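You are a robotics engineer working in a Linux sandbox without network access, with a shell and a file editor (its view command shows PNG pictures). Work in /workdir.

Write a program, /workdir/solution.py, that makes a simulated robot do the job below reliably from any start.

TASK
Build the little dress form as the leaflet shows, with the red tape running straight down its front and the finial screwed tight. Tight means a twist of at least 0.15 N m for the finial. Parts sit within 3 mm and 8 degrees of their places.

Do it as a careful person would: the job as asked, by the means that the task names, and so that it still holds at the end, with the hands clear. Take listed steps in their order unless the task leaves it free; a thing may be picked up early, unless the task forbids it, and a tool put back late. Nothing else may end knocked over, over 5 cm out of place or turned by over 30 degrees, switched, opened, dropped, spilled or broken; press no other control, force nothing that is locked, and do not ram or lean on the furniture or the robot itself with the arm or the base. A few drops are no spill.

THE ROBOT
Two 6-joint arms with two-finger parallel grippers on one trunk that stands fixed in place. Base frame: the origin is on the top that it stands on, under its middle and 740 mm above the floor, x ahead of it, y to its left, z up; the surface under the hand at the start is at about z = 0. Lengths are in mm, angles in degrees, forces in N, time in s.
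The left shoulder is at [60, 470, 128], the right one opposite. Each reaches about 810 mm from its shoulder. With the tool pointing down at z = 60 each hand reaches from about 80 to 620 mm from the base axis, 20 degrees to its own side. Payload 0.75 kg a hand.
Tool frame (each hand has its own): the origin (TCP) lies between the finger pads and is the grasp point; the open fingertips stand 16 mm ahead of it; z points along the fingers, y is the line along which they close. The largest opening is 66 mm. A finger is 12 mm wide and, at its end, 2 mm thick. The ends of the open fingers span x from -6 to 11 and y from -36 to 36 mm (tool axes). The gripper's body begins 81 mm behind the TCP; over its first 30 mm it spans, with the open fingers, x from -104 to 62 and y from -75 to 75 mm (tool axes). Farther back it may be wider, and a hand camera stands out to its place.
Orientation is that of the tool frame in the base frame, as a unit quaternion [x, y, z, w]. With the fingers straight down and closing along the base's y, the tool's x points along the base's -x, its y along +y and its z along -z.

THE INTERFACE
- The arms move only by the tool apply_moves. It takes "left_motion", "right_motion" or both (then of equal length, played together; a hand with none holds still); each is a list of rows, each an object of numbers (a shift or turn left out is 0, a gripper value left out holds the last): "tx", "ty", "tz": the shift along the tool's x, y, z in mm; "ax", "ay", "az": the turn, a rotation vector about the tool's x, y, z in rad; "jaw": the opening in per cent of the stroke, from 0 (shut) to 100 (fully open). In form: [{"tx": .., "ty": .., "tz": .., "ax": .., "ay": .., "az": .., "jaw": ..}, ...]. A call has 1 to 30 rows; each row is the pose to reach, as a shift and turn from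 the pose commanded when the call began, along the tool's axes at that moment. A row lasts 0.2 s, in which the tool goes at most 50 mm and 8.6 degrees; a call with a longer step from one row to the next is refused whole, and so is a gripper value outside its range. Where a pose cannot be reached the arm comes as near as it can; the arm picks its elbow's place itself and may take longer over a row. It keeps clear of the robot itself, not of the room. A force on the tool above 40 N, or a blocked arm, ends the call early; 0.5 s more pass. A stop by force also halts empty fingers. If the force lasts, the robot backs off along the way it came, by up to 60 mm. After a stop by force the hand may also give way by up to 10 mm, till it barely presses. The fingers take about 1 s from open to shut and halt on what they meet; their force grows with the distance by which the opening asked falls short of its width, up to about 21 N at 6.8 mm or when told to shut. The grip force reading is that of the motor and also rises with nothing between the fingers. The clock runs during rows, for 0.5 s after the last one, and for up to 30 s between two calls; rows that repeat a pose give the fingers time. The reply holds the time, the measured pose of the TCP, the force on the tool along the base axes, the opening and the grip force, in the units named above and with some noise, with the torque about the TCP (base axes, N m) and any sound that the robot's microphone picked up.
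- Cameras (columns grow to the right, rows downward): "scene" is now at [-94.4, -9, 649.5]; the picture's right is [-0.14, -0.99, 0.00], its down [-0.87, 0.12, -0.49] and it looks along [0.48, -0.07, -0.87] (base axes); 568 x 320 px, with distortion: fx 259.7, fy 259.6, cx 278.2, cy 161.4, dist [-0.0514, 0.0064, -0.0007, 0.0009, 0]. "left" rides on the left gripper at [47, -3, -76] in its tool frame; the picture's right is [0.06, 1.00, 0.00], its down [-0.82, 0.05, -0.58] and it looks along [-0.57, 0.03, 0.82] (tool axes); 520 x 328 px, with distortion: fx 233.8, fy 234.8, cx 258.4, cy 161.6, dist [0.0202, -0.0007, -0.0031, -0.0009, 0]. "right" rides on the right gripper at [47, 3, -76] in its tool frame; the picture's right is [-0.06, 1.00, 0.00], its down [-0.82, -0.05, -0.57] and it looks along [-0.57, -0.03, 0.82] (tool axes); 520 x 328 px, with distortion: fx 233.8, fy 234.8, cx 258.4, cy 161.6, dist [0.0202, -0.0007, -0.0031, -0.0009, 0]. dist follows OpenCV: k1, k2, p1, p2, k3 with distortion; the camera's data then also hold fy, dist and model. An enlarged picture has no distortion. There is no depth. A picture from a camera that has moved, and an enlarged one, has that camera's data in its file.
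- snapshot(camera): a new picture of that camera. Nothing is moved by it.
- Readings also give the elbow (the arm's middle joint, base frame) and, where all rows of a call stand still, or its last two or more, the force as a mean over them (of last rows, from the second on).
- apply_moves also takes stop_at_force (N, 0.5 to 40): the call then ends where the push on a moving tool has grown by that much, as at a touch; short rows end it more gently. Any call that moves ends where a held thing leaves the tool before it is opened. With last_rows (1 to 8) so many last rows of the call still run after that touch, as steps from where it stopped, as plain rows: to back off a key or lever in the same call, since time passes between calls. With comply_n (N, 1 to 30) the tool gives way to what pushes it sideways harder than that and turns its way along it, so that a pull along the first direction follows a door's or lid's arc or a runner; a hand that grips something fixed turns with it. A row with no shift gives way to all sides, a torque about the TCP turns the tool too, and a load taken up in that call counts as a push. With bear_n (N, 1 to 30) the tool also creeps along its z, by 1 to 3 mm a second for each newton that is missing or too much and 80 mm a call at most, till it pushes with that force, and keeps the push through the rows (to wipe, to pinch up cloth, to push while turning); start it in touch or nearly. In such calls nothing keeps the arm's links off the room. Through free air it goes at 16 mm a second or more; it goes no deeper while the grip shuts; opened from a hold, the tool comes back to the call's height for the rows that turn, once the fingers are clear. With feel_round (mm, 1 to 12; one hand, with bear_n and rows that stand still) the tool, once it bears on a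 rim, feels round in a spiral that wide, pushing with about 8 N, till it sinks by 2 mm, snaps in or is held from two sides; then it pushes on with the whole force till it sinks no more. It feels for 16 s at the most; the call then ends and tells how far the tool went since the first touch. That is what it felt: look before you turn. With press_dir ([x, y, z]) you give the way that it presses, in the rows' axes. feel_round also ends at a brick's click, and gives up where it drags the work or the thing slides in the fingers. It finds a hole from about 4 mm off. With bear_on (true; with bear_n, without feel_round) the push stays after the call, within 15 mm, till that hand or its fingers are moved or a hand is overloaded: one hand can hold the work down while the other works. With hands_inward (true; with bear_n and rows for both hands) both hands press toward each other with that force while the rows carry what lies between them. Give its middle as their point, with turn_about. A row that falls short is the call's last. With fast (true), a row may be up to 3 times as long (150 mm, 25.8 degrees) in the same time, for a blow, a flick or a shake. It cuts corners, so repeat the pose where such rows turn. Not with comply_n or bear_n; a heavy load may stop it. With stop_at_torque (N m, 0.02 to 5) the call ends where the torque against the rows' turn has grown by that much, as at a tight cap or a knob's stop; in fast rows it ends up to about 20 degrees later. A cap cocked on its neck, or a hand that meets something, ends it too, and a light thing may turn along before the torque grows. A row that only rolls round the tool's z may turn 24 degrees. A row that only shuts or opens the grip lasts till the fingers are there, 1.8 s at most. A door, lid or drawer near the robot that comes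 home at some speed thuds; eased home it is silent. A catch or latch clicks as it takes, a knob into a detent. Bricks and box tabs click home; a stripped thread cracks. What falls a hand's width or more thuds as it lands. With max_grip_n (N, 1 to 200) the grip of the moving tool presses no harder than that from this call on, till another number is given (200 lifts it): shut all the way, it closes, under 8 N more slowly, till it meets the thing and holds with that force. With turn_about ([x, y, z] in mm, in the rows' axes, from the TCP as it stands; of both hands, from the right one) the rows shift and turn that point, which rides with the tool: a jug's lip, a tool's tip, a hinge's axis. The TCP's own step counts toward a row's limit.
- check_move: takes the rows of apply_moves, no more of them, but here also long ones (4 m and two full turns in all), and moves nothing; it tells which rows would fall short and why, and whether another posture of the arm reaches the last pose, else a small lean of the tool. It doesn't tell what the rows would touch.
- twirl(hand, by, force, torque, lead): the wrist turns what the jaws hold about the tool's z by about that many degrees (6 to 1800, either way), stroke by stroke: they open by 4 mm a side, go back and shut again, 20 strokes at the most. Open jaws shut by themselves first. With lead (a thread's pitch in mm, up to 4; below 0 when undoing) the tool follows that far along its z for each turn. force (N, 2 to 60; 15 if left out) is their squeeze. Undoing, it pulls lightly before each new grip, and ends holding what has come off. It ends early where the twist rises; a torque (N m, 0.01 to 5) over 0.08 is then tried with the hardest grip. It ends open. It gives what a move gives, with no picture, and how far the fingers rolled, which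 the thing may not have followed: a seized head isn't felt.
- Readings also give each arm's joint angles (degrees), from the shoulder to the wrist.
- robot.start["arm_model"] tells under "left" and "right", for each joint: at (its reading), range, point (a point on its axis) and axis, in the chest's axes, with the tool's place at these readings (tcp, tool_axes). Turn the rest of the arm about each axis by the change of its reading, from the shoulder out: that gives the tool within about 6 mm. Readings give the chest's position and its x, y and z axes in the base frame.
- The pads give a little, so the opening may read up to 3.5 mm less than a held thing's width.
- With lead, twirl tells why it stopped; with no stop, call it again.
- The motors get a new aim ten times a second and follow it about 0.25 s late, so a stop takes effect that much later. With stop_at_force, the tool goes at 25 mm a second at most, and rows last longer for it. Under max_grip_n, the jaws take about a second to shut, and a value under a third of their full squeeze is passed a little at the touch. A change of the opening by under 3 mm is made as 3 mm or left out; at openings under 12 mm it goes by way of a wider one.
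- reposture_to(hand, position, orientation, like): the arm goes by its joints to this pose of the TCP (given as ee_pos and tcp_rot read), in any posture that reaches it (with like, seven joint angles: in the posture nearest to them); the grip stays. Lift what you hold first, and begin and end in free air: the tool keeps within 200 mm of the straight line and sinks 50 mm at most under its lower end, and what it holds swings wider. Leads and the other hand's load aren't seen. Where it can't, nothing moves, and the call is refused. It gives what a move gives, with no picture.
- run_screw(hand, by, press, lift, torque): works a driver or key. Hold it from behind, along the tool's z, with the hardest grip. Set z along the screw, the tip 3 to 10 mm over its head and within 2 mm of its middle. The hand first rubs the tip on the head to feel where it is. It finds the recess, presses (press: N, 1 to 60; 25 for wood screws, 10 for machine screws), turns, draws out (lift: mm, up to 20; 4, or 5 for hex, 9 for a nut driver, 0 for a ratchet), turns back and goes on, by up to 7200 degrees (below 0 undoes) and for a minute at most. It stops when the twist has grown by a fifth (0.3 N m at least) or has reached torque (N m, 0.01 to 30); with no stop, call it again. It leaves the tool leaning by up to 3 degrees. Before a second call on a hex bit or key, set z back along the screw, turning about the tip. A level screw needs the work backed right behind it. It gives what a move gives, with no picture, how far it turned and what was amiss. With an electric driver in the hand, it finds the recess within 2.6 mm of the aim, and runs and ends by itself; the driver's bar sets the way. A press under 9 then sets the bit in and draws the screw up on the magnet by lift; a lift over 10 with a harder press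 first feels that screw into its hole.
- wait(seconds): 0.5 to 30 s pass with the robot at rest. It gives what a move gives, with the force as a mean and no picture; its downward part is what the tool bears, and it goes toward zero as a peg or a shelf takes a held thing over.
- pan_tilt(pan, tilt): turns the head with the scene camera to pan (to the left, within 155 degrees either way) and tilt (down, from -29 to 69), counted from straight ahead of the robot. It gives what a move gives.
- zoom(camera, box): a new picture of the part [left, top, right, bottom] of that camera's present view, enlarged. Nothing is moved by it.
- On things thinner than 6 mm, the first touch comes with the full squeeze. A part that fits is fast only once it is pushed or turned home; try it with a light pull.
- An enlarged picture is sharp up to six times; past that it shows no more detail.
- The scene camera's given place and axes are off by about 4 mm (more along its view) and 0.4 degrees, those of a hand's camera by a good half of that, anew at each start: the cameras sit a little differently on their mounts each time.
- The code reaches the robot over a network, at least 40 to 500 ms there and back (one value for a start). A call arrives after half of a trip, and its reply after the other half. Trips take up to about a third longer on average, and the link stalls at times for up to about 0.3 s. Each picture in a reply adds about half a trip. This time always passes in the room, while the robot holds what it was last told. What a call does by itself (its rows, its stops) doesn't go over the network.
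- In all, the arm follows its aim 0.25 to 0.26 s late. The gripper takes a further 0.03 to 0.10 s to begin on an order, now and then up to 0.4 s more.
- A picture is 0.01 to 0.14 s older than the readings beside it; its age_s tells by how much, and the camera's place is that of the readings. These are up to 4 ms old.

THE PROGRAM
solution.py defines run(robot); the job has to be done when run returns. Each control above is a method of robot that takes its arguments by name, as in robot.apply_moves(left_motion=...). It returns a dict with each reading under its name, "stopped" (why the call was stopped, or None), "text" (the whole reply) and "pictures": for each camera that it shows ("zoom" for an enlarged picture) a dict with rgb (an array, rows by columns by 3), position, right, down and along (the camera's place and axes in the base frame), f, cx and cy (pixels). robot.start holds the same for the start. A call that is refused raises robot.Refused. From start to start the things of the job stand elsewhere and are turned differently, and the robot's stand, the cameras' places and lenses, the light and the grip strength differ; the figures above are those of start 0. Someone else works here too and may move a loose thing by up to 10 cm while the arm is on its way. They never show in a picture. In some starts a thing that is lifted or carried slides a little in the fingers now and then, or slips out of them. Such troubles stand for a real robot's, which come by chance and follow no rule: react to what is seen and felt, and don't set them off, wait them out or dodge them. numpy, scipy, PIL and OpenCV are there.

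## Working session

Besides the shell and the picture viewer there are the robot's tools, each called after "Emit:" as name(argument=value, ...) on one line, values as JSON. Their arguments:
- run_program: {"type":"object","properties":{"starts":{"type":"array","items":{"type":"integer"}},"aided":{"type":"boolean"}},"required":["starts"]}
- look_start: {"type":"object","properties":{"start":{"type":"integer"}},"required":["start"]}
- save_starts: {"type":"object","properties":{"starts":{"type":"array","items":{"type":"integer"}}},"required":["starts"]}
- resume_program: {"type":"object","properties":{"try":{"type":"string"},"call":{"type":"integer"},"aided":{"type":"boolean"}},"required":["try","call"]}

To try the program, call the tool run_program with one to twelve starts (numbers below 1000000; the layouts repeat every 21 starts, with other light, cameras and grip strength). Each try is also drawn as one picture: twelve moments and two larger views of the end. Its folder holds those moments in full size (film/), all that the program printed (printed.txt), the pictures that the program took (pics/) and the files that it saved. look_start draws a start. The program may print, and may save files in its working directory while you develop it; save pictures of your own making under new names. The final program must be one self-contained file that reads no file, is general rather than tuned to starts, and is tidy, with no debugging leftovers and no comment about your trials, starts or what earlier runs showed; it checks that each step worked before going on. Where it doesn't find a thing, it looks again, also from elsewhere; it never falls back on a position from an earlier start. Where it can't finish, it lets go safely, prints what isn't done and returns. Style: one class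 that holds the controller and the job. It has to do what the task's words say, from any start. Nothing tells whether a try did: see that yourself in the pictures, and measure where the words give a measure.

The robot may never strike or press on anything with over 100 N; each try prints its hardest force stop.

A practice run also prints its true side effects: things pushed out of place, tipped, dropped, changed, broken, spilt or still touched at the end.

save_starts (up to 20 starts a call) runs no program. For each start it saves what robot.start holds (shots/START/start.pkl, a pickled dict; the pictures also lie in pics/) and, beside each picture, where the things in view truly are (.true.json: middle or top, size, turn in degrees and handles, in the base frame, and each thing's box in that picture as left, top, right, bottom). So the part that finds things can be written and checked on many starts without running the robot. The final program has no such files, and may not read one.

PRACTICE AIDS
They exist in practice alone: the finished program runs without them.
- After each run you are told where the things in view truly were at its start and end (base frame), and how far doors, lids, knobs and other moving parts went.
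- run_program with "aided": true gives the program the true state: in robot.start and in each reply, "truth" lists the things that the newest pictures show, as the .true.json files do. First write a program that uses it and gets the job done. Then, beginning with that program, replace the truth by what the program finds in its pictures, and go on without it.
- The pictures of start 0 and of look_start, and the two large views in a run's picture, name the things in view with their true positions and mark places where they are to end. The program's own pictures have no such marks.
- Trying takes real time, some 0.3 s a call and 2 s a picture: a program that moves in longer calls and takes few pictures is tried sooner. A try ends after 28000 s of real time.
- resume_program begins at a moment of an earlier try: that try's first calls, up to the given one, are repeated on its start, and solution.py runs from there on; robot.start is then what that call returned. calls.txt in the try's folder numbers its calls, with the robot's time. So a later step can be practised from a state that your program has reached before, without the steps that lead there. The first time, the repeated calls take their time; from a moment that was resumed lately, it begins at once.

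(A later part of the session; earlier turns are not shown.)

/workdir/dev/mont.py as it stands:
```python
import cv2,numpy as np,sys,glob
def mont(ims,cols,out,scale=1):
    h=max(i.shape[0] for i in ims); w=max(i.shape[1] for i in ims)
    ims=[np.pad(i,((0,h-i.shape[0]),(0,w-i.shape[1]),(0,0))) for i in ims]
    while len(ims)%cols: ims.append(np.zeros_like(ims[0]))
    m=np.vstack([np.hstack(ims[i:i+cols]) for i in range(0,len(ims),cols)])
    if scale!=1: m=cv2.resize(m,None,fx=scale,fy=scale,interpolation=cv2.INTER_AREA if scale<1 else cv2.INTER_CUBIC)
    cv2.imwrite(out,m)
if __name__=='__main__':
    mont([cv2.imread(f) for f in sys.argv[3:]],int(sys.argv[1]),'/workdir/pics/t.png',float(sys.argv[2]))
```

View /workdir/pics/t420.png

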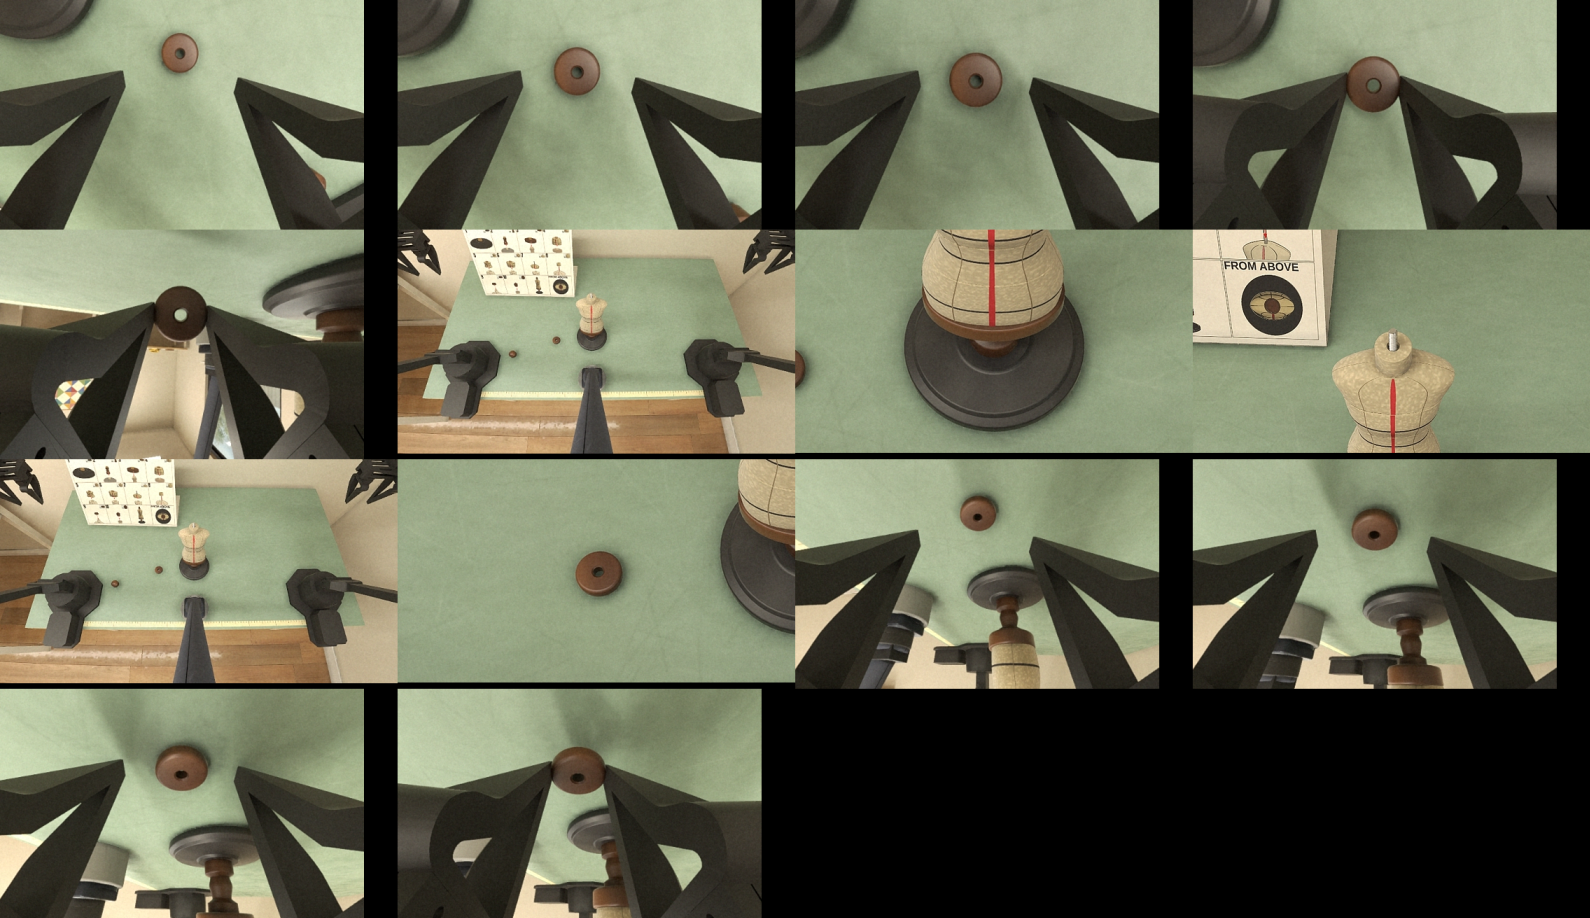

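View /workdir/pics/t428.png

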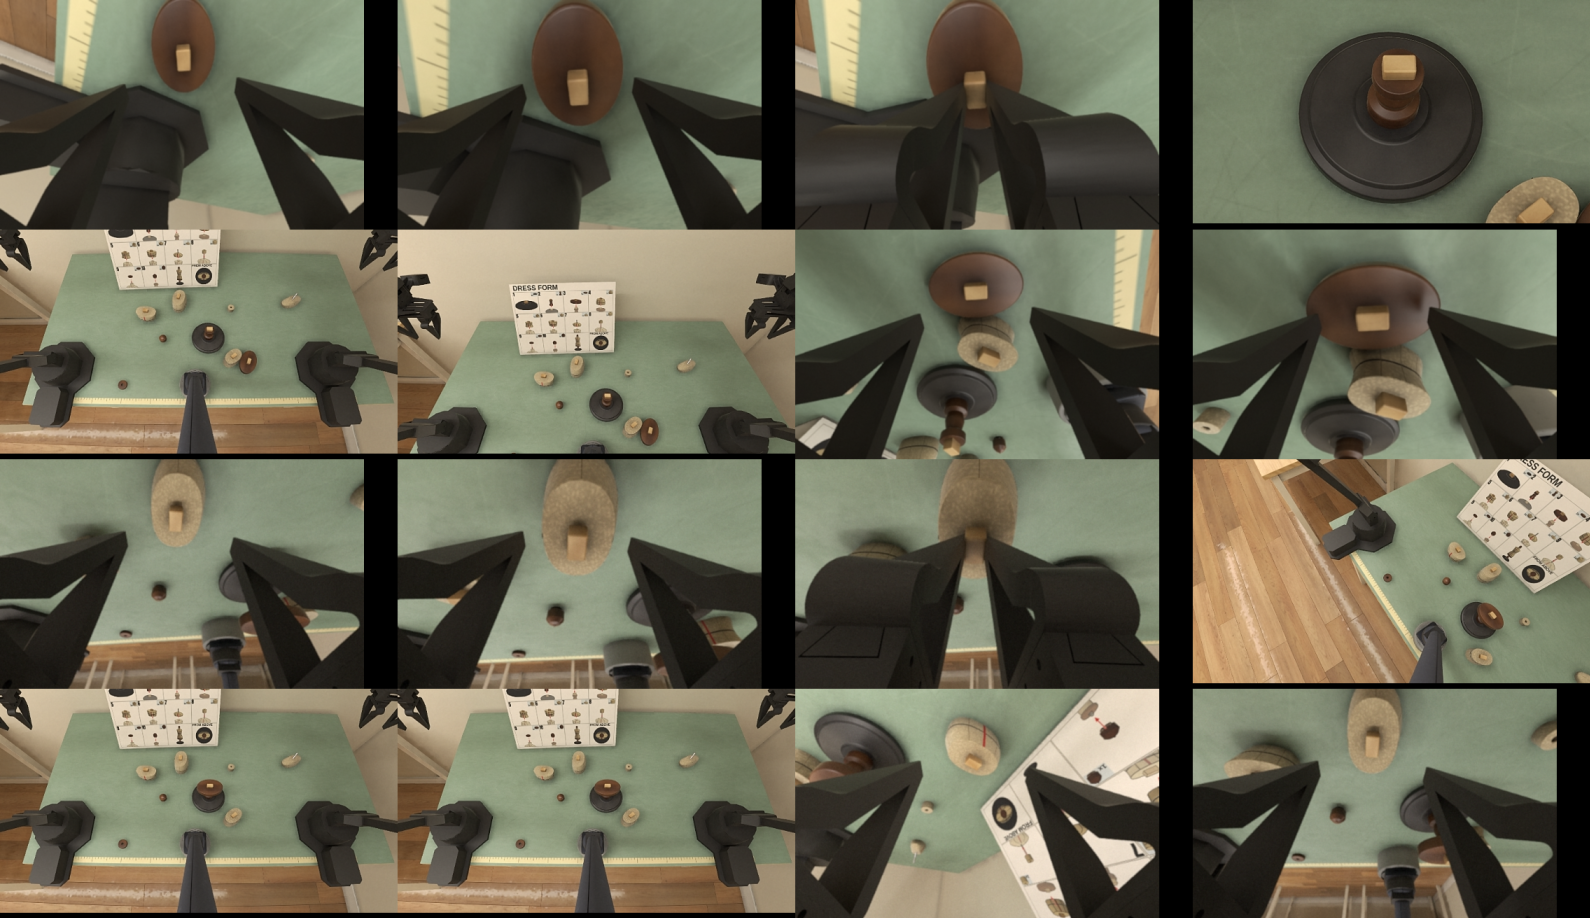

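```bash
cd /workdir; cp solution.py dev/final_061.py; cmp solution.py runs/061_start420/solution.py && echo same; cp -r dev/src dev/src_old7; f=$(for n in 419_left 421_left 425_zoom 426_zoom 427_zoom 428_zoom 433_scene 434_zoom 437_left 439_left 443_zoom 446_zoom; do echo runs/061_start420/pics/$n.png; done); python dev/mont.py 4 0.6 $f; cat > solution.py <<'E'
def run(robot):
    print(robot.start["stopped"], robot.start["text"][:700])
E
cat dev/src/g_build.py dev/src/i_steps.py
```

```text
same

    # -------------------------------------------------------------- the stack
    def seat(self, name, x=None):
        """The pose in which a part sits on its tenon or on the rod, its tape to the front."""
        below = PARTS[PARTS.index(BEARER[name]):PARTS.index(name)]
        backwards = self.place(below[0])[:3, 1] @ self.front > 0
        return self.place(below[0], x) @ shift(z=sum(map(BODY_HEIGHT.get, below))) @ turn(2, np.pi * backwards)

    def seat_turns(self, name):
        return np.arange(24 if name in ROUND else 1 if name in TAPED else 2) * (15 if name in ROUND else 180) * DEG

    def off_seat(self, name, x=None):
        """A part's step from its seat; a turn that makes no difference to it is left out."""
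        T = inv(self.seat(name, x)) @ self.place(name, x)
        angle = heading(T) if name in ROUND else 0 if name in TAPED else np.pi * round(heading(T) / np.pi)
        return step_of(T @ turn(2, -angle))

    def sits(self, name):
        if name == "foot":
            return True
        off, high = self.off_seat(name), ENTRY[name] + 1 if name == "finial" else 3
        return norm(off[:2]) < 3 and -3 < off[2] < high and norm(off[3:]) < 7 * DEG

    def count_stack(self):
        """Adds to the stack the parts that are seen to sit on it."""
        for name in PARTS[len(self.stack):]:
            if name not in self.stored or self.holder(name) or not self.sits(name):
                return
            if name not in ("foot", "finial"):
                self.learn(lambda x: self.off_seat(name, x), (name, BEARER[name]), spread(0.5, 0.15, 0.2, 3))
            self.stack.append(name)

    def expect_stack(self, twist=None, screwed=0.0):
        """Believes the stack to stand true within its slack, each tenon twisted and the finial screwed by so much."""
        offsets = {name: inv(self.seat(name)) @ self.place(name) for name in self.stack[1:]}
        for name, T in offsets.items():
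            angle, height, doubt = heading(T), 0, SEATED
            if twist is not None and name not in ROUND:
                angle = np.pi * round(angle / np.pi) + twist
            if name == "finial":
                height = np.clip(T[2, 3] - PITCH * screwed / (2 * np.pi), 0, THREAD)
                doubt = spread(0.2, 0.8, 0.3, 1)
            self.rebase(name, lambda x: self.seat(name, x) @ turn(2, angle) @ shift(z=height), (BEARER[name],))
            self.loosen(SLOTS[name], doubt)

    def pile(self):
        """The stack and whatever else lies on it, from the bottom up."""
        axis = self.place("foot")[:2, 3]
        strays = [name for name in self.stored if name not in self.stack and not self.holder(name)
                  and norm(self.middle(name)[:2] - axis) < 45]
        return self.stack + sorted(strays, key=lambda name: self.middle(name)[2])

    def in_the_way(self):
        """The highest part that lies on the stack without belonging there, if any."""
        return None if self.pile() == self.stack else self.pile()[-1]

    # -------------------------------------------------------------- planning a grip
    def fits(self, hand, poses, prisms, opening):
        """The least room round the arm at these tool poses; -inf if one is out of reach."""
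        run = np.array([self.posture(hand, T) for T in poses])
        if not all(within_limits(q, 2 * DEG) for q in run) or np.ptp(run[:, 5]) > np.pi:
            return -np.inf
        return self.room(hand, run, prisms, opening, table=15).min()

    def pick_options(self, name, T, besides=()):
        """The grips that an arm can take on a part at pose T, also clear of further prisms, the best first."""
        prisms, found = [*self.things(but=(name,)), *besides], []
        for grip in grips(name, upright(T)):
            tool = T @ grip.tool
            if tool[2, 2] > -0.45 or abs(tool[2, 1]) > 0.5:
                continue
            poses = tool, tool @ shift(z=-25), tool @ shift(z=-60), shift(z=25) @ tool
            for hand in HANDS:
                for opening in (66, min(grip.width + 14, 66)):
                    corners = TIP + [(x, y, 0) for x in (-5, 5) for y in (-opening / 2 - 2, opening / 2 + 2)]
                    room = self.fits(hand, poses, prisms, opening)
                    if room > -4 and carry(tool, corners)[:, 2].min() > 0.7:
                        q = self.posture(hand, tool)
                        cost = grip.cost + 10 * np.exp(-room / 6) + (opening < 66) + 2 * abs(tool[2, 1])
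                        cost += sum(4 * np.exp(-norm(q - tried) / 0.4) for tried in self.failed_grips)
                        found.append(Record(cost=cost, hand=hand, grip=grip.tool, kind=grip.kind,
                                            width=grip.width, opening=opening))
                    if room > 8 or room == -np.inf:
                        break
        return sorted(found, key=lambda option: option.cost)

    def hemmed_in(self):
        """A later part that the growing form would put out of easy reach, if any."""
        foot = self.place("foot")
        for name in PARTS[len(self.stack) + 1:]:
            if norm(self.middle(name) - foot[:3, 3]) < 140:
                half = sum(map(BODY_HEIGHT.get, PARTS[:PARTS.index(name)])) / 2
                now, later = (min([99] + [option.cost for option in self.pick_options(name, self.place(name), form)])
                              for form in ([], [prism(foot @ shift(z=half), (16, 0), 27, half)]))
                if later > max(now + 2, 4):
                    return name

    def seat_plan(self, name, hand, grip):
        """How well a hand with this grip sets the part on the stack, and the turn it gives the part."""
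        prisms, seat, best = self.things(but=(name, self.stack[-1])), self.seat(name), (np.inf, 0)
        for angle in self.seat_turns(name):
            T = seat @ turn(2, angle) @ grip
            q = self.posture(hand, shift(z=ENTRY[name] + 8) @ T)
            cost = abs(q[5]) / (120 * DEG) + 4 * np.exp(-(q[2] - LOWEST[2]) / (12 * DEG))
            if cost < best[0]:
                poses = [T, shift(z=ENTRY[name] + 12) @ T]
                if name == "finial":
                    poses.append(seat @ turn(2, angle - FIRST_STROKE) @ shift(z=ENTRY[name] + 3) @ grip)
                room = self.fits(hand, poses, prisms, 50)
                best = min(best, (cost + 10 * np.exp(-room / 5) if room > 0 else np.inf, angle))
        return best

    def direct_grips(self, name, T, seat_costs):
        """The grips that take a part from pose T straight to its seat, the best first."""
        options = self.pick_options(name, T)
        for option in options:
            key = option.hand, option.kind
            if key not in seat_costs:
                seat_costs[key] = self.seat_plan(name, option.hand, option.grip)[0]
            option.cost += seat_costs[key]
        return sorted((option for option in options if option.cost < 12), key=lambda option: option.cost)

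    def table_poses(self, name, hand, grip):
        """Poses on free spots of the table to which a hand can bring a part, as upright as may be."""
        prisms, foot = self.things(but=(name,)), self.place("foot")[:3, 3]
        spots = np.array([(x, y, 20, 0) for x in range(80, 281, 25) for y in range(-300, 301, 30)], float)
        merit = np.minimum(gaps(spots, prisms), 85) - 0.1 * norm(spots[:, :3] - foot, axis=1)
        spots = spots[np.argsort(-merit)][:40]
        spots = spots[gaps(spots, prisms) > SOLIDS[name][0].high[0] + 10]
        found, tilts = [], -np.sign(grip[2, 0]) * np.arange(0, 101, 10) * DEG
        for tool in [grip @ turn(1, tilt) for tilt in tilts] + [FINGERS_DOWN]:
            part = tool @ inv(grip)
            part = shift(*-carry(part, middle_of(name)) * [1, 1, 0]) @ part
            part = shift(z=-lowest(name, part)) @ part
            if (carry(part @ grip, HAND_BALLS[:, :3])[:, 2] - HAND_BALLS[:, 3]).min() < 8:
                continue
            for x, y, _, _ in spots:
                for angle in self.random.uniform(-np.pi, np.pi, 6):
                    T = shift(x, y) @ turn(2, angle) @ part
                    poses = T @ grip, shift(z=25) @ T @ grip, T @ grip @ shift(z=-40)
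                    if self.fits(hand, poses, prisms, 66) > 12:
                        found.append(T)
                        break
            if found:
                break
        return found

    def choose_grip(self, name, onward):
        """A grip that goes on to the seat if there is one, else one that brings the part to a better spot."""
        T = self.place(name)
        direct = self.direct_grips(name, T, {}) if onward and upright(T) else []
        for spare in (6, 0):
            for option in direct[:20]:
                if self.accepts(option.hand, T @ option.grip, spare):
                    return option
            for option in self.pick_options(name, T)[:20]:
                hand, grip = option.hand, option.grip
                if self.accepts(hand, T @ grip, spare) and self.table_poses(name, hand, grip):
                    return option
        raise Setback(f"no hand can take the {name}")

    # -------------------------------------------------------------- picking up and letting go
    def attach(self, name, hand):
        self.rebase(name, lambda x: inv(self.tool(hand, x)) @ self.place(name, x), (hand, name))
        self.arms[hand].load, self.arms[hand].width = name, self.arms[hand].opening

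    def pick(self, name, option):
        hand, grip = option.hand, option.grip
        self.failed_grips.append(self.posture(hand, self.place(name) @ grip))
        self.travel(hand, self.posture(hand, self.place(name) @ grip @ shift(z=-60)))
        if abs(self.arms[hand].opening - option.opening) > 3:
            self.set_jaws(hand, option.opening)
        for back in (22, 5, 0):
            if not self.keep_in_sight(hand, name):
                raise Setback(f"the {name} is hidden from the hand")
            if back:
                self.glide(hand, self.place(name) @ grip @ shift(z=-back), 12)
        self.set_jaws(hand, min(option.width + 14, 66))
        spot = shift(*carry(self.place(name) @ grip, TIP))
        for rises in ((3, 1.4, 0), (-0.3,), (-0.6,)):
            if self.lower(hand, TIP, spot, rises, 1) < 0.8:
                break
        self.set_jaws(hand, 0)
        self.taken_upright = upright(self.place(name))
        self.attach(name, hand)
        self.loosen(SLOTS[name], spread(1.0, 0.7, 1.5, 2))
        self.glide(hand, shift(z=25) @ self.tool(hand), 8)
        self.check_load(hand, [self.take(hand)])
        self.failed_grips.clear()

    def has_hold(self, hand):
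        arm = self.arms[hand]
        return arm.opening > max(2, 0.4 * arm.width)

    def check_load(self, hand, views):
        """Measures the carried part; only if no view shows it where it was, it is taken to have slid."""
        name = self.arms[hand].load
        self.loosen(SLOTS[name], spread(0.2, 0.3, 0.3, 0.3))
        seen = [self.measure(view, name) for view in views]
        if False in seen:
            self.loosen(SLOTS[name], spread(1.5, 1.5, 1.5, 2) if any(seen) else 2 * LOOSE)
            seen = [self.measure(view, name) for view in (views[::-1] if seen[-1] else views)]
        if not (self.has_hold(hand) and any(seen)):
            raise Setback(f"the {name} is not seen in the hand")

    def let_go(self, hand):
        """Opens the fingers by a little first, so that the part comes to rest between them."""
        arm, name = self.arms[hand], self.arms[hand].load
        self.relax(hand)
        if name:
            self.rebase(name, lambda x: self.place(name, x), (hand, name))
            arm.load = None
        for more in (5, 12):
            self.set_jaws(hand, arm.opening + more)

    def put_down(self, hand, onward):
        name = self.arms[hand].load
        grip, seat_costs, best = inv(self.grip_pose(name)), {}, (np.inf, None)
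        for T in self.table_poses(name, hand, grip)[:20]:
            direct = self.direct_grips(name, T, seat_costs) if onward and self.taken_upright else []
            best = min(best, (direct[0].cost if direct else 99, T @ grip), key=lambda entry: entry[0])
            if best[0] < 2.5:
                break
        T = best[1]
        if T is None:
            raise Setback(f"there is no room to put the {name} down")
        self.travel(hand, self.posture(hand, shift(z=25) @ T))
        seen = self.track(self.take(hand), name, 2 * LOOSE)
        spot = shift(*carry(self.tool(hand), TIP) - (0, 0, lowest(name, self.place(name))))
        self.lower(hand, TIP, spot, np.arange(7 if seen else 22, -6, -2.5), 3 if seen else 20)
        self.let_go(hand)
        self.set_jaws(hand, 66)
        self.glide(hand, self.tool(hand) @ shift(z=-40), 12)
        self.loosen(SLOTS[name], spread(1, 1, 1.5, 2))
        if not (self.taken_upright and self.track(self.take(hand), name, LOOSE)):
            self.park(hand)
            self.forget(name)

    # -------------------------------------------------------------- setting on the stack
    def watch_joint(self, name, hand):
        """Looks at the carried part and the top of the stack from the hand and from the head."""
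        near, far = self.take(hand), self.close_up(self.seat(name)[:3, 3] + [0, 0, ENTRY[name]], 110)
        self.check_load(hand, [near, far])
        seen = [self.measure(near, other) for other in self.stack[::-1]]
        seen += [self.track(far, other, spread(1, 0.2, 0.5, 2)) for other in self.stack[:-4:-1]]
        if not any(seen):
            raise Setback("the stack is not where it was")

    def over_seat(self, name, angle, rise):
        """The tool pose that holds the carried part so high over its seat."""
        return self.seat(name) @ turn(2, angle) @ shift(z=rise) @ inv(self.grip_pose(name))

    def line_up(self, name, hand, angle, rise):
        """Holds the carried part square over its seat, however it has shifted in the fingers."""
        for _ in range(3):
            self.glide(hand, self.over_seat(name, angle, rise), 5)
            self.watch_joint(name, hand)
            amiss = between(self.tool(hand), self.over_seat(name, angle, rise))
            if norm(amiss[:3]) < 4 and norm(amiss[3:]) < 1.4 * DEG:
                return

    def dip(self, name, hand, attempt):
        """Lowers the carried part onto its tenon or rod, farther aside at each attempt; True if it goes home."""
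        entry, point = ENTRY[name], self.grip_pose(name)[:3, 3]
        aim = self.seat(name) @ turn(2, 2.4 * attempt) @ shift(0.45 * np.sqrt(max(attempt - 1, 0)))
        height = self.lower(hand, point, aim, entry + np.arange(4, -7, -1.3), entry + 1)
        if name == "finial":
            return height < THREAD + 0.9 + 0.2 * attempt
        if height > entry - 2.5:
            return False
        aim = self.seat(name) @ shift(*self.off_seat(name)[:2] / 2)
        self.lower(hand, point, aim, np.append(np.arange(height - 2.5, 0, -3), (-1.5, -3.5)), np.inf, 4.5)
        self.loosen(SLOTS[name], spread(0.3, 0.3, 0.5, 0.5))
        self.track(self.take(hand), name, LOOSE)
        return self.off_seat(name)[2] < 3.5 and norm(self.off_seat(name)[3:5]) < 7 * DEG

    def set_on(self, name, hand, angle):
        self.travel(hand, self.posture(hand, self.over_seat(name, angle, ENTRY[name] + 14)))
        self.watch_joint(name, hand)
        for attempt in range(14):
            self.line_up(name, hand, angle, ENTRY[name] + 5)
            if self.dip(name, hand, attempt):
                break
            self.glide(hand, shift(z=ENTRY[name] + 10 - self.off_seat(name)[2]) @ self.tool(hand), 5)
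            self.loosen(SLOTS[name], spread(0.5, 0.5, 1.5, 1))
        else:
            self.put_down(hand, True)
            raise Setback(f"the {name} does not go on")
        if name == "finial":
            rise = self.off_seat(name)[2] - 2.5
            self.sweep(hand, lambda angle: self.over_seat(name, angle, rise), angle, angle - FIRST_STROKE)
            self.expect_stack(-SLACK)
        self.let_go(hand)
        self.glide(hand, shift(z=14) @ self.tool(hand), 8)
        self.set_jaws(hand, 66)
        self.confirm_seated(name, hand)

    def confirm_seated(self, name, hand):
        self.loosen(SLOTS[name], spread(0.7, 1, 1, 1.5))
        for other in self.stack[1:]:
            self.loosen(SLOTS[other], spread(0.2, 0.02, 0.05, 0.7))
        if self.tape.get(name) == "inferred":
            del self.tape[name]
        view = self.take(hand)
        if self.track(view, name, LOOSE):
            for other in self.stack[:-4:-1]:
                self.track(view, other, spread(1, 0.2, 0.5, 2))
            if name in TAPED:
                self.find_tape(name)
            self.count_stack()
        if name not in self.stack:
            raise Setback(f"the {name} does not sit right")

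    # -------------------------------------------------------------- the steps in their order
    def advance(self):
        """Brings the next part one step nearer to its seat."""
        wanted = PARTS[len(self.stack)]
        held = next((arm.load for arm in self.arms.values() if arm.load), None)
        name = held or self.in_the_way() or self.hemmed_in() or wanted
        onward = name == wanted
        if not self.holder(name):
            if onward and name in TAPED and upright(self.place(name)):
                self.find_tape(name)
            self.pick(name, self.choose_grip(name, onward))
        hand = self.holder(name)
        cost, angle = self.seat_plan(name, hand, inv(self.grip_pose(name))) if onward else (np.inf, 0)
        if np.isfinite(cost) and self.taken_upright and not self.in_the_way():
            self.set_on(name, hand, angle)
        else:
            self.put_down(hand, onward)

    def withdraw(self, hand):
        """Lifts a hand from whatever it is at; a part that it has lost is taken as missing."""
        arm = self.arms[hand]
        if arm.load and not self.has_hold(hand):
            self.forget(arm.load)
            arm.load = None
        if not arm.load and arm.opening < 60:
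            self.let_go(hand)
        for rise in () if self.is_parked(hand) else (45, 30, 15):
            if within_limits(self.posture(hand, shift(z=rise) @ self.tool(hand))):
                self.glide(hand, shift(z=rise) @ self.tool(hand), 8)
                break
        if not arm.load and arm.opening < 60:
            self.set_jaws(hand, 66)

    def recover(self, keep_load):
        """Gets the hands clear and finds out how things stand; a part still held is kept or put down."""
        for hand in sorted(HANDS, key=self.is_parked):
            self.withdraw(hand)
            if self.arms[hand].load:
                if keep_load:
                    return
                self.put_down(hand, False)
            self.park(hand)
        self.review()

    def faults(self):
        """What is not done, as far as was last seen and felt."""
        if len(self.stack) < len(PARTS):
            return ["not built in: " + ", ".join(PARTS[len(self.stack):])]
        checks = {"the finial is not tight": max(self.torques, default=0) > TIGHT,
                  "the finial is not down on the cap": self.off_seat("finial")[2] < 3,
                  "the tape does not run straight": abs(self.twist_of("shoulder")) < 5 * DEG}
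        return [fault for fault, passed in checks.items() if not passed]

    def step(self):
        """Does what comes next; True once the form is seen to be finished, with the hands clear."""
        if self.front is None:
            self.clear_view()
            self.find_front()
        self.survey(hands_first=len(self.failed_grips) % 3 == 2)
        for hand in HANDS:
            if len(self.arms[hand].used) < 7:
                self.calibrate(hand)
        if len(self.stack) < len(PARTS):
            self.advance()
            return False
        if not self.straight:
            self.tighten()
        self.recover(keep_load=False)
        if self.faults():
            self.straight = False
            raise Setback("; ".join(self.faults()))
        return True

    def build(self):
        mishaps, setbacks, reason = (Setback, self.robot.Refused, np.linalg.LinAlgError), 0, "too many steps"
        for _ in range(70):
            try:
                if setbacks:
                    self.recover(keep_load=setbacks == 1)
                if self.step():
                    print(f"The dress form is built, its finial tightened with {max(self.torques):.2f} N m.")
                    return
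                setbacks = 0
            except mishaps as mishap:
                setbacks, reason = setbacks + 1, mishap
                if setbacks > 6:
                    break
        for _ in range(3):
            with suppress(*mishaps):
                self.recover(keep_load=False)
                break
        print(f"Gave up ({reason}). Not done: {'; '.join(self.faults()) or 'the last check'}.")
```

View /workdir/pics/t.png

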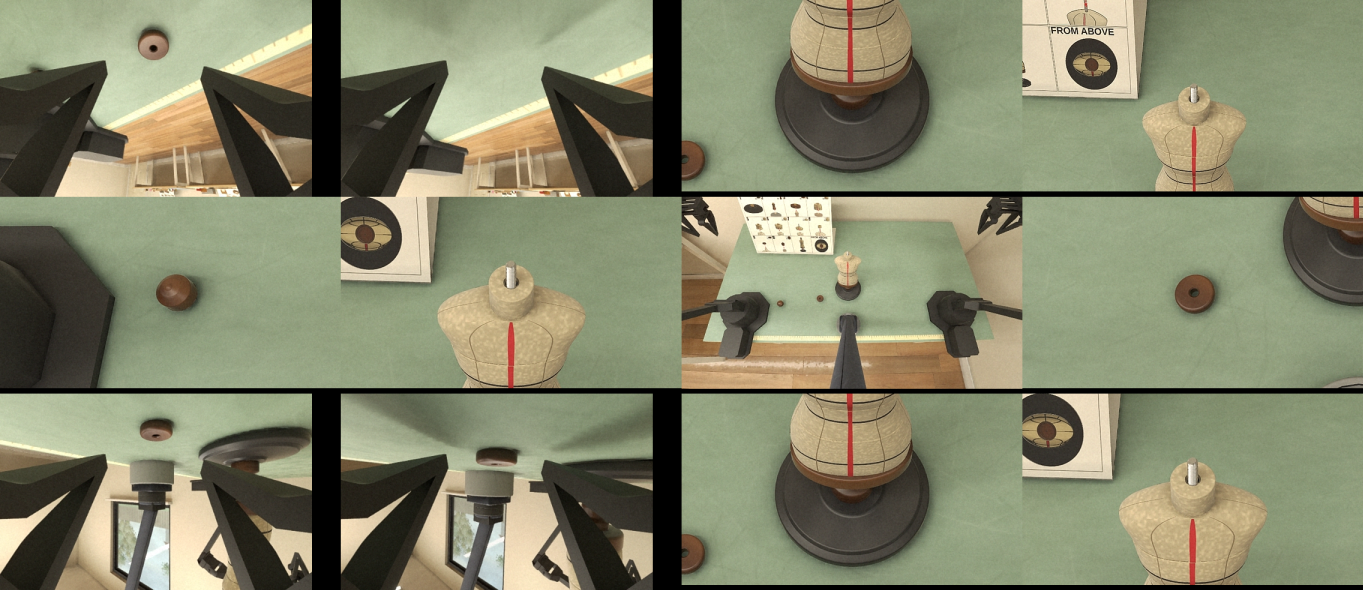

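Emit:
resume_program(try="061_start420", call=404)

```text
start 420: the program ran to its end; ended at 569 s after 0 calls; force stops 1, the hardest at 41 N; side effects: none; picture: runs/062_start420/film.png
truly, at the start (base frame, mm): turned column middle [98.0, 118.0, 32.0], turned 6.0 degrees; hem plate middle [25.0, -260.0, 14.0], turned 99.0 degrees; hip section middle [240.0, 124.0, 30.0], turned 7.0 degrees; waist section middle [247.0, -175.0, 26.0], turned 16.0 degrees; bust section middle [216.0, 306.0, 25.0], turned -85.0 degrees; shoulder section middle [116.0, -304.0, 33.0], turned -76.0 degrees; neck piece middle [21.0, -84.0, 9.0], turned -30.0 degrees; neck cap middle [41.0, 171.0, 5.0], turned 60.0 degrees; finial middle [103.0, 314.0, 15.0], turned 65.0 degrees; leaflet middle [483.0, 284.0, 133.0], turned -93.0 degrees
truly, at the end (base frame, mm): turned column middle [180.0, 0.0, 54.0], turned 89.0 degrees; hem plate middle [180.0, 0.0, 88.0], turned 89.0 degrees; hip section middle [182.0, 0.0, 120.0], turned -91.0 degrees; waist section middle [181.0, 0.0, 164.0], turned -91.0 degrees; bust section middle [178.0, 0.0, 202.0], turned -91.0 degrees; shoulder section middle [180.0, 0.0, 249.0], turned -91.0 degrees; neck piece middle [181.0, 0.0, 256.0], turned -30.0 degrees; neck cap middle [129.0, 132.0, 5.0], turned 58.0 degrees; finial middle [103.0, 314.0, 15.0], turned 65.0 degrees; leaflet middle [483.0, 284.0, 133.0], turned -93.0 degrees
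None 5.52 times; it has an f, cx and cy of its own
```

```bash
cd /workdir; sed -n 390,404p runs/061_start420/calls.txt | awk '{printf "%s:%s:%s ", $1,$2,substr($4,1,2)}'; cat > solution.py <<'E'
def run(robot):
    print(robot.start["stopped"], robot.start["text"][:1200])
E
cat dev/src/b_shapes.py; grep -n "def fit_on_table" -A45 dev/src/c_vision.py
```

```text
390:545.2:zo 391:545.7:sn 392:545.8:zo 393:548.3:ch 394:554.2:ap 395:554.2:sn 396:556.7:ap 397:556.7:sn 398:559.4:ap 399:562.1:ap 400:567.9:ap 401:568.0:zo 402:568.1:zo 403:568.2:zo 404:568.5:zo # ------------------------------------------------------------------ the parts
# A profile lists rings from the bottom up: height, half length, half width, offset of the ring's
# middle along y, and the length over which its corner is rounded. The tape lies on the -y side.
def turned(*rings):
    return [(z, r, r, 0, cut) for z, r, cut in rings], 2.0


def tenon(z):
    return [(z, 9.9, 6, 0, 0), (z + 11, 10, 6, 0, 1.5)], 11.0


PROFILES = {
    "foot": [turned((0.9, 61.7, 0.5), (9.3, 61.6, 0.8), (11.9, 57.5, 0.5), (15.5, 54.5, 0.8),
                    (18.7, 25.6, 0.5), (22, 24, 0.8)), tenon(22)],
    "column": [turned((0, 17, 0.7), (13.6, 17, 1.2), (16.9, 11.3, 0.9), (25.7, 13.5, 3.4), (39.1, 9.8, 0.5),
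                      (42.6, 15.9, 0.6), (52, 15.9, 0.8)), tenon(52)],
    "hem": [([(0, 44, 29, 0, 2), (16, 44, 29, 0, 2)], 2.0), tenon(16)],
    "hip": [([(0, 41.4, 26.5, 1.1, 2), (9.6, 41.9, 27, 1.2, 5), (19.2, 42.1, 27.2, 1.4, 5),
              (28.8, 40.9, 26.7, 1.2, 5), (38.4, 38, 25.1, 0.9, 5), (48, 35.3, 23.3, 0.3, 0.7)], 2.3),
            tenon(48)],
    "waist": [([(0, 35.4, 23.4, 0.4, 1), (8, 32.7, 22.1, 0.2, 4), (16, 29.9, 20.8, -0.2, 4),
                (24, 28.6, 20.8, -0.4, 4), (32, 29.7, 20.9, -0.5, 4), (40, 31.9, 21.7, -0.7, 0.6)], 2.3),
              tenon(40)],
    "bust": [([(0, 31.8, 21.8, -0.6, 0.8), (7.6, 33.3, 23.1, -1.3, 4), (15.2, 34.4, 25.2, -2, 4),
               (22.8, 36, 25.7, -2.5, 4), (30.4, 37.2, 25.1, -1.7, 4), (38, 38.9, 23.6, -0.7, 0.8)], 2.3),
             tenon(38)],
    "shoulder": [([(0, 38.7, 23.6, -0.8, 0.8), (6.2, 41.2, 22.8, -0.2, 4), (13.3, 44.6, 20.7, 0.1, 4),
                   (17.9, 44.9, 19.3, 0.3, 4), (19.7, 43.1, 18.7, 0.5, 4), (23.4, 38.1, 17.1, 0.6, 4),
                   (26.2, 31.9, 16.1, 0.6, 4), (29.1, 23.3, 15, 0.3, 4), (31, 15.7, 14.2, 0.2, 4)], 2.3),
                 turned((31, 2.7, 0), (66, 2.7, 0.7))],
    "neck": [turned((0, 13, 1.2), (18, 13, 0.6)), turned((18, 3.6, 0), (18.05, 3.6, 0))],
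    "cap": [turned((0, 16, 2.7), (9, 16, 2)), turned((9, 3.7, 0), (9.05, 3.7, 0))],
    "finial": [turned((0, 9.9, 0.4), (3.2, 9.9, 0.4), (5, 13.35, 0.4), (17.9, 13.35, 0.5), (23.8, 8.1, 0.8),
                      (26.2, 2.7, 3), (29, 0.2, 0.1)), turned((-0.05, 3.6, 0), (0, 3.6, 0))],
}
FINGER_PROFILE = [(-68, 26, 16, 14, 0), (-39, 20.5, 10.5, 8.5, 0), (19.5, 7, 3, 1, 0)], 12.0
PARTS = tuple(PROFILES)
TAPED = ("hip", "waist", "bust", "shoulder")
ROUND = ("neck", "cap", "finial")
TENONED = ("column", "hem", "hip", "waist", "bust")
# The part whose tenon or rod holds a part in line.
BEARER = {name: "shoulder" if name in ROUND else below for below, name in zip(PARTS, PARTS[1:])}
# How high on a part the fingertips take it, and how far over its seat it meets the tenon or rod.
GRIP_HEIGHT = {"column": 53.3, "hem": 17.3, "hip": 49.3, "waist": 41.3, "bust": 39.3, "shoulder": 36,
               "neck": 3.5, "cap": 1.5, "finial": 5}
BODY_GRIPS = {"column": (47, 26), "hem": (8,), "hip": (18,), "waist": (6,), "bust": (20,), "shoulder": (8,),
              "neck": (9,), "cap": (4.5,), "finial": (11,)}
ENTRY = {"column": 9.5, "hem": 9.5, "hip": 9.5, "waist": 9.5, "bust": 9.5, "shoulder": 9.5,
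         "neck": 35, "cap": 17, "finial": 8}
# The thread's length and pitch, the jaws' opening on the finial, and the turn that starts it on the thread.
THREAD, PITCH, FINIAL_GRIP, FIRST_STROKE = 6.0, 1.0, 25.3, 75 * DEG
# Torques on the finial in N m: what the task asks, what leaves a margin, and where turning ends.
TIGHT, ENOUGH, AMPLE = 0.15, 0.185, 0.22
# How far a tenon turns in its mortise either way, and the torque per radian of the form beyond that.
SLACK, STACK_STIFFNESS = 2.55 * DEG, 1.25
DARK = ("foot", "column", "hem", "cap", "finial")
LEAFLET_WIDTH, LEAFLET_LENGTH, LEAFLET_LEAN = 420, 297, 27 * DEG
390:def fit_on_table(view, camera, stuff, name, point, rests, known):
391-    """The best fit of a part that lies in one of these ways near a point."""
392-    matches, at = [], pixels(view, carry(inv(camera), point))
393-    for rest in rests:
394-        upright = rest[2, 2] > 0.999
395-        spot = shift(*on_level(view, camera, at, carry(rest, middle_of(name))[2])[:2])
396-        turns = np.arange(24 if not upright else 12 if name in TAPED + ("hem",) else 1) * 15 * DEG
397-        best = match_part(view, camera, stuff, name, [spot @ turn(2, a) @ rest for a in turns], known)
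398-        if not upright:
399-            matches += [(score, T, spread(2, 2, 7, 7)) for score, T in best[:16 if name in ROUND else 4]]
400-            continue
401-        turns = range(0, 180, 30) if name in PARTS[:2] else (0, 180) if name in TAPED else (0,)
402-        matches += [(best[0][0], best[0][1] @ turn(2, a * DEG), spread(2, 2, 0.5, 0.1 if name in ROUND else 10))
403-                    for a in turns]
404-    matches = sorted(matches, key=lambda match: -match[0])[:(32 if name in ROUND else 11) + len(rests)]
405-    return best_fit(view, camera, stuff, name, [(T, doubt) for score, T, doubt in matches if score > 0.55], known)
406-
407-
408-def fit_on_seat(view, camera, stuff, name, seat, known):
409-    """The best fit of a part that sits on its seat or lies over it."""
410-    starts = [(seat @ turn(2, angle) @ shift(z=share * ENTRY[name]), spread(1.5, 1.5, 2.5, 2.5))
411-              for angle in (0, np.pi)[:1 + (name in TAPED)] for share in (0, 0.5, 1)]
412-    matches = match_part(view, camera, stuff, name, [seat @ T for T in perched_poses(name)], known)
413-    starts += [(T, spread(2, 3, 8, 8)) for score, T in matches[:40] if score > 0.62]
414-    return best_fit(view, camera, stuff, name, starts, known)
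415-
416-
417-def tape_sides(view, stuff, name, T):
418-    """The share of red along the middle of a section's front and of its back; None where unseen."""
419-    rows = SOLIDS[name][0].rows
420-    rows = rows[(rows[:, 0] > 3) & (rows[:, 0] < BODY_HEIGHT[name] - 3)]
421-    scale = view.f / T[2, 3]
422-    red = cv2.dilate(stuff.red, np.ones((int(2 * scale) * 2 + 1,) * 2))
423-    shares = []
424-    for side in (-1, 1):
425-        line = np.c_[0 * rows[:, 0], rows[:, 3] + side * rows[:, 2], rows[:, 0]]
426-        normal = np.gradient(line, axis=0) @ [[0, 0, 0], [0, 0, -side], [0, side, 0]]
427-        eye = inv(T)[:3, 3] - line
428-        facing = (normal * eye).sum(1) > 0.2 * norm(normal, axis=1) * norm(eye, axis=1)
429-        line = line[facing & visible(view, name, T, line)]
430-        at = pixels(view, carry(T, line))
431-        clear = len(line) > 4 and norm(at[0] - at[-1]) > 8 and 4 * scale * abs(np.cos(np.arctan2(*eye[0, :2]))) > 2.5
432-        shares.append(np.mean(sample(red, at[None]) > 0.5) if clear else None)
433-    return shares
434-
435-
```

Emit:
resume_program(try="061_start420", call=398)

```text
start 420: the program ran to its end; ended at 559 s after 0 calls; force stops 1, the hardest at 41 N; side effects: none; picture: runs/063_start420/film.png
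truly, at the start (base frame, mm): turned column middle [98.0, 118.0, 32.0], turned 6.0 degrees; hem plate middle [25.0, -260.0, 14.0], turned 99.0 degrees; hip section middle [240.0, 124.0, 30.0], turned 7.0 degrees; waist section middle [247.0, -175.0, 26.0], turned 16.0 degrees; bust section middle [216.0, 306.0, 25.0], turned -85.0 degrees; shoulder section middle [116.0, -304.0, 33.0], turned -76.0 degrees; neck piece middle [21.0, -84.0, 9.0], turned -30.0 degrees; neck cap middle [41.0, 171.0, 5.0], turned 60.0 degrees; finial middle [103.0, 314.0, 15.0], turned 65.0 degrees; leaflet middle [483.0, 284.0, 133.0], turned -93.0 degrees
truly, at the end (base frame, mm): turned column middle [180.0, 0.0, 54.0], turned 89.0 degrees; hem plate middle [180.0, 0.0, 88.0], turned 89.0 degrees; hip section middle [182.0, 0.0, 120.0], turned -91.0 degrees; waist section middle [181.0, 0.0, 164.0], turned -91.0 degrees; bust section middle [178.0, 0.0, 202.0], turned -91.0 degrees; shoulder section middle [180.0, 0.0, 249.0], turned -91.0 degrees; neck piece middle [181.0, 0.0, 256.0], turned -30.0 degrees; neck cap middle [129.0, 132.0, 5.0], turned 58.0 degrees; finial middle [103.0, 314.0, 15.0], turned 65.0 degrees; iron foot middle [180.0, 0.0, 17.0], turned -90.0 degrees; leaflet middle [483.0, 284.0, 133.0], turned -93.0 degrees
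stopped in row 10 (left hand): the force on the tool passed its limit at 41 N (the readings are from after the stop); the commanded pose is now the measured one time_s: 559.4
left_ee_pos: [146.1, 145.7, 29.3]
left_tcp_rot: [0.75, 0.346, -0.512, 0.235]
left_force: [-0.8, -1.9, 2.5]
left_moment: [0.29, -0.3, -0.35]
left_opening: 65.8
left_grasp_force: 0.1
left_joint angles: [41.5, 22.4, 0.0, 136.7, 82.8, 69.7, -157.6]
left_elbow: [187.2, 358.2, 383.1]
right_ee_pos: [258.0, -467.4, 300.7]
right_tcp_rot: [-0.009, 0.999, 0.033, -0.015]
right_force: [0.7, 0.5, 1.8]
right_moment: [0.0, 0.16, 0.05]
right_opening: 65.5
right_grasp_force: 0.0
right_joint angles: [-2.8, -27.4, 0.0, 102.3, 3.8, 107.1, -2.9]
right_elbow: [-24.9, -465.8, 422.0]
left joints allow a turn about the tool's z of: [10.0, -330.0]
chest position: [-0.0, -0.1, 127.9]
chest axes: [[1.0, 0.0, 0.0], [0.0, 1.0, 0.0], [0.0, 0.0, 1.0]]
head pan, tilt: [0.0, 67.9]
stops so far: 1, the hardest at 41 N
stopped in row 10 (left hand): the force on the tool passed its limit at 41 N (the readings are from after the stop); the commanded pose is now the measured one
```

```bash
cd /workdir; cat dev/src/d_room.py; grep -n "def room" -A32 dev/src/e_core.py
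```

```text
# ------------------------------------------------------------------ room for the arm
# The arm is a set of balls (x, y, z, radius) on its links; obstacles are upright prisms with
# rounded corners (pose of the middle, half sizes of the flat core, corner radius, half height).
UPPER_BALLS = np.array([(0, 0, 130, 36), (0, 0, 200, 36), (10, 0, 270, 42), (60, 0, 300, 45)], float)
FORE_BALLS = np.array([(0, 0, 60, 36), (0, 0, 115, 34), (0, 0, 170, 38), (0, 0, 220, 50),
                       (0, 0, 260, 50), (0, 0, 300, 44)], float)
HAND_BALLS = np.array([(0, 0, -158, 40), (0, 0, -118, 36), (0, 28, -93, 31), (0, -28, -93, 31),
                       (0, 55, -93, 31), (0, -55, -93, 31), (-48, 0, -115, 26), (-80, 0, -112, 34),
                       (47, 0, -86, 18)], float)
FINGER_BALLS = np.array([(3, 1, 11, 6), (3, 2, 2, 8), (3, 4, -10, 11), (3, 7, -28, 16),
                         (3, 12, -54, 23)], float)
TIP = np.array([2.9, 0, 16.5])
PAD = TIP - (0, 0, 4)
REACH_OF_ROOM = 660
HEAD_AXIS = -160
BODY_BALLS = len(UPPER_BALLS) + len(FORE_BALLS) + len(HAND_BALLS)


def prism(T, core, radius, half_height):
    return Record(into=inv(T), size=np.array([*core, radius, half_height], float))


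def pillar(x, y, radius, height):
    return prism(shift(x, y, height / 2), (0, 0), radius, height / 2)


def part_prisms(name, T):
    found = []
    for solid in SOLIDS[name]:
        a, b, h = (solid.high - solid.low) / 2
        found.append(prism(T @ shift(*(solid.high + solid.low) / 2), (a - min(a, b), 0), b, h))
    return found


def part_balls(name):
    """Balls that fill a carried part, in its own frame."""
    a, b, _ = SOLIDS[name][0].high
    radius = min(b, BODY_HEIGHT[name] / 2, 12)
    around = np.linspace(0, 2 * np.pi, 8, endpoint=False)
    return np.array([((a - radius) * np.cos(t), (b - radius) * np.sin(t), z, radius + 2)
                     for t in around for z in {radius, BODY_HEIGHT[name] - radius}])


def stand_prisms(shoulders):
    """The head's post and the arms' pedestals."""
    found = [pillar(0, 0, 52, 45), pillar(0, 0, 35, 100),
             prism(shift(-80, 0, 370) @ turn(1, -16.5 * DEG), (0, 0), 20, 300)]
    for x, y, _ in shoulders:
        found += [pillar(x, y, 112, 12), pillar(x, y, 105, 88),
                  prism(shift(x - 130, y, 40), (60, 35), 25, 40)]
    return found


def leaflet_prisms(T):
    sheet = T @ turn(0, -LEAFLET_LEAN) @ shift(z=LEAFLET_LENGTH / 2)
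    half = LEAFLET_WIDTH / 2
    return [prism(sheet, (half, 0), 8, LEAFLET_LENGTH / 2), prism(T @ shift(0, 150, 130), (half, 40), 8, 130),
            prism(T @ shift(0, 90, 50), (half, 35), 8, 50)]


def gaps(balls, prisms):
    """Distance of each ball from the nearest prism."""
    into, size = np.array([p.into for p in prisms]), np.array([p.size for p in prisms])
    local = abs(np.einsum("pij,...j->...pi", into[:, :3, :3], balls[..., :3]) + into[:, :3, 3])
    side = norm(np.maximum(local[..., :2] - size[:, :2], 0), axis=-1) - size[:, 2]
    top = local[..., 2] - size[:, 3]
    distance = np.hypot(np.maximum(side, 0), np.maximum(top, 0)) + np.minimum(np.maximum(side, top), 0)
    return distance.min(-1) - balls[..., 3]


def tool_turn(azimuth, lean):
    """Fingers down, the camera looking toward the azimuth, then leaning that way."""
    return turn(2, azimuth) @ turn(1, -lean) @ FINGERS_DOWN


def upright(T):
    return T[2, 2] > np.cos(20 * DEG)


def top_grips(name, leans):
    """Tool poses in a part's frame that take it from its top: by the tenon or rod, a small part by its body."""
    for azimuth in range(0, 360, 90 if name in TENONED else 15):
        crosswise = name in TENONED and azimuth % 180 > 0
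        width = 20 if crosswise else 2 * SOLIDS[name][name not in ROUND].high[1]
        for lean in leans:
            flat = max(abs(lean) - 50, 0) / 8
            tool = (shift(z=GRIP_HEIGHT[name] + 4.7 * abs(np.sin(lean * DEG)) + flat)
                    @ tool_turn(azimuth * DEG, lean * DEG) @ shift(*(0, 0, flat) - TIP))
            yield Record(tool=tool, width=width, cost=abs(lean) / 10 + 2 * crosswise,
                         kind=(azimuth * (name not in ROUND), lean))


def body_grips(name):
    """Tool poses that take a part across its body, from any side."""
    azimuths = range(0, 360, 15 if name in ROUND + ("column",) else 180)
    for height, azimuth, lean, depth in product(BODY_GRIPS[name], azimuths, range(-180, 180, 10), (2, 7)):
        tool = shift(z=height) @ tool_turn(azimuth * DEG, lean * DEG) @ shift(*(0, 0, depth) - TIP)
        yield Record(tool=tool, width=2 * SOLIDS[name][0].high[1], cost=abs(lean) / 10 - depth / 7, kind=None)


def end_grips(name):
    """Tool poses that take a lying part by its two end faces, which serves only to move it to a better spot."""
    for side, azimuth, lean in product((-90, 90), (0, 180), range(-40, 41, 10)):
        tool = (shift(z=BODY_HEIGHT[name] / 2) @ turn(0, side * DEG) @ shift(z=SOLIDS[name][1].high[1] + 4)
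                @ tool_turn(azimuth * DEG, lean * DEG) @ shift(*-TIP))
        yield Record(tool=tool, width=BODY_HEIGHT[name], cost=22 + abs(lean) / 10, kind=None)


def grips(name, standing):
    if standing:
        return [*top_grips(name, range(-30, 31, 10))]
    if name in ROUND:
        return [*body_grips(name)]
    return [*top_grips(name, range(-80, 81, 10)), *body_grips(name), *end_grips(name)]


292:    def room(self, hand, q, prisms, opening=None, load=None, table=0.0):
293-        """The least gap round the arm in each posture; the table counts as so much lower."""
294-        balls = self.balls(hand, q, opening, load)
295-        over_table = balls[..., 2] - balls[..., 3] + table
296-        from_walls = REACH_OF_ROOM - abs(balls[..., :2]).max(-1) - balls[..., 3]
297-        upper, gripper = balls[..., :len(UPPER_BALLS), None, :], balls[..., None, BODY_BALLS - len(HAND_BALLS):, :]
298-        folded = norm(upper[..., :3] - gripper[..., :3], axis=-1) - upper[..., 3] - gripper[..., 3]
299-        return np.minimum(np.min([gaps(balls, prisms), over_table, from_walls], axis=(0, -1)),
300-                          folded.min((-1, -2)) - 10)
301-
302-    def load_of(self, hand):
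303-        name = self.arms[hand].load
304-        return name and (name, self.grip_pose(name))
305-
306-    def route(self, hand, goal, margin):
307-        """Postures that lead to the goal by straight runs of the joints, so far clear of everything; or None."""
308-        arm, prisms, load = self.arms[hand], self.obstacles(hand), self.load_of(hand)
309-        ends = np.array([arm.q, goal])
310-        end_room = np.minimum(self.room(hand, ends, prisms, load=load) - 1.5, margin)
311-        end_places = links(arm.shoulder, ends)[2][1]
312-
313-        def free(a, b):
314-            run = np.linspace(a, b, int(abs(b - a).max() / (1.5 * DEG)) + 2)
315-            away = norm(links(arm.shoulder, run)[2][1][:, None] - end_places, axis=2)
316-            needed = np.minimum(margin, (end_room + margin / 100 * away).min(1))
317-            return (self.room(hand, run, prisms, load=load) >= needed).all()
318-
319-        if free(*ends):
320-            return [goal]
321-        nodes = list(ends)
322-        for q in ends:
323-            ways = [(0, 0, up) for up in (30, 70, 130, 200)] + list(self.random.normal((0, 0, 50), 50, (16, 3)))
324-            nodes += [self.posture(hand, shift(*way) @ self.tool(hand, q=q)) for way in ways]
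```

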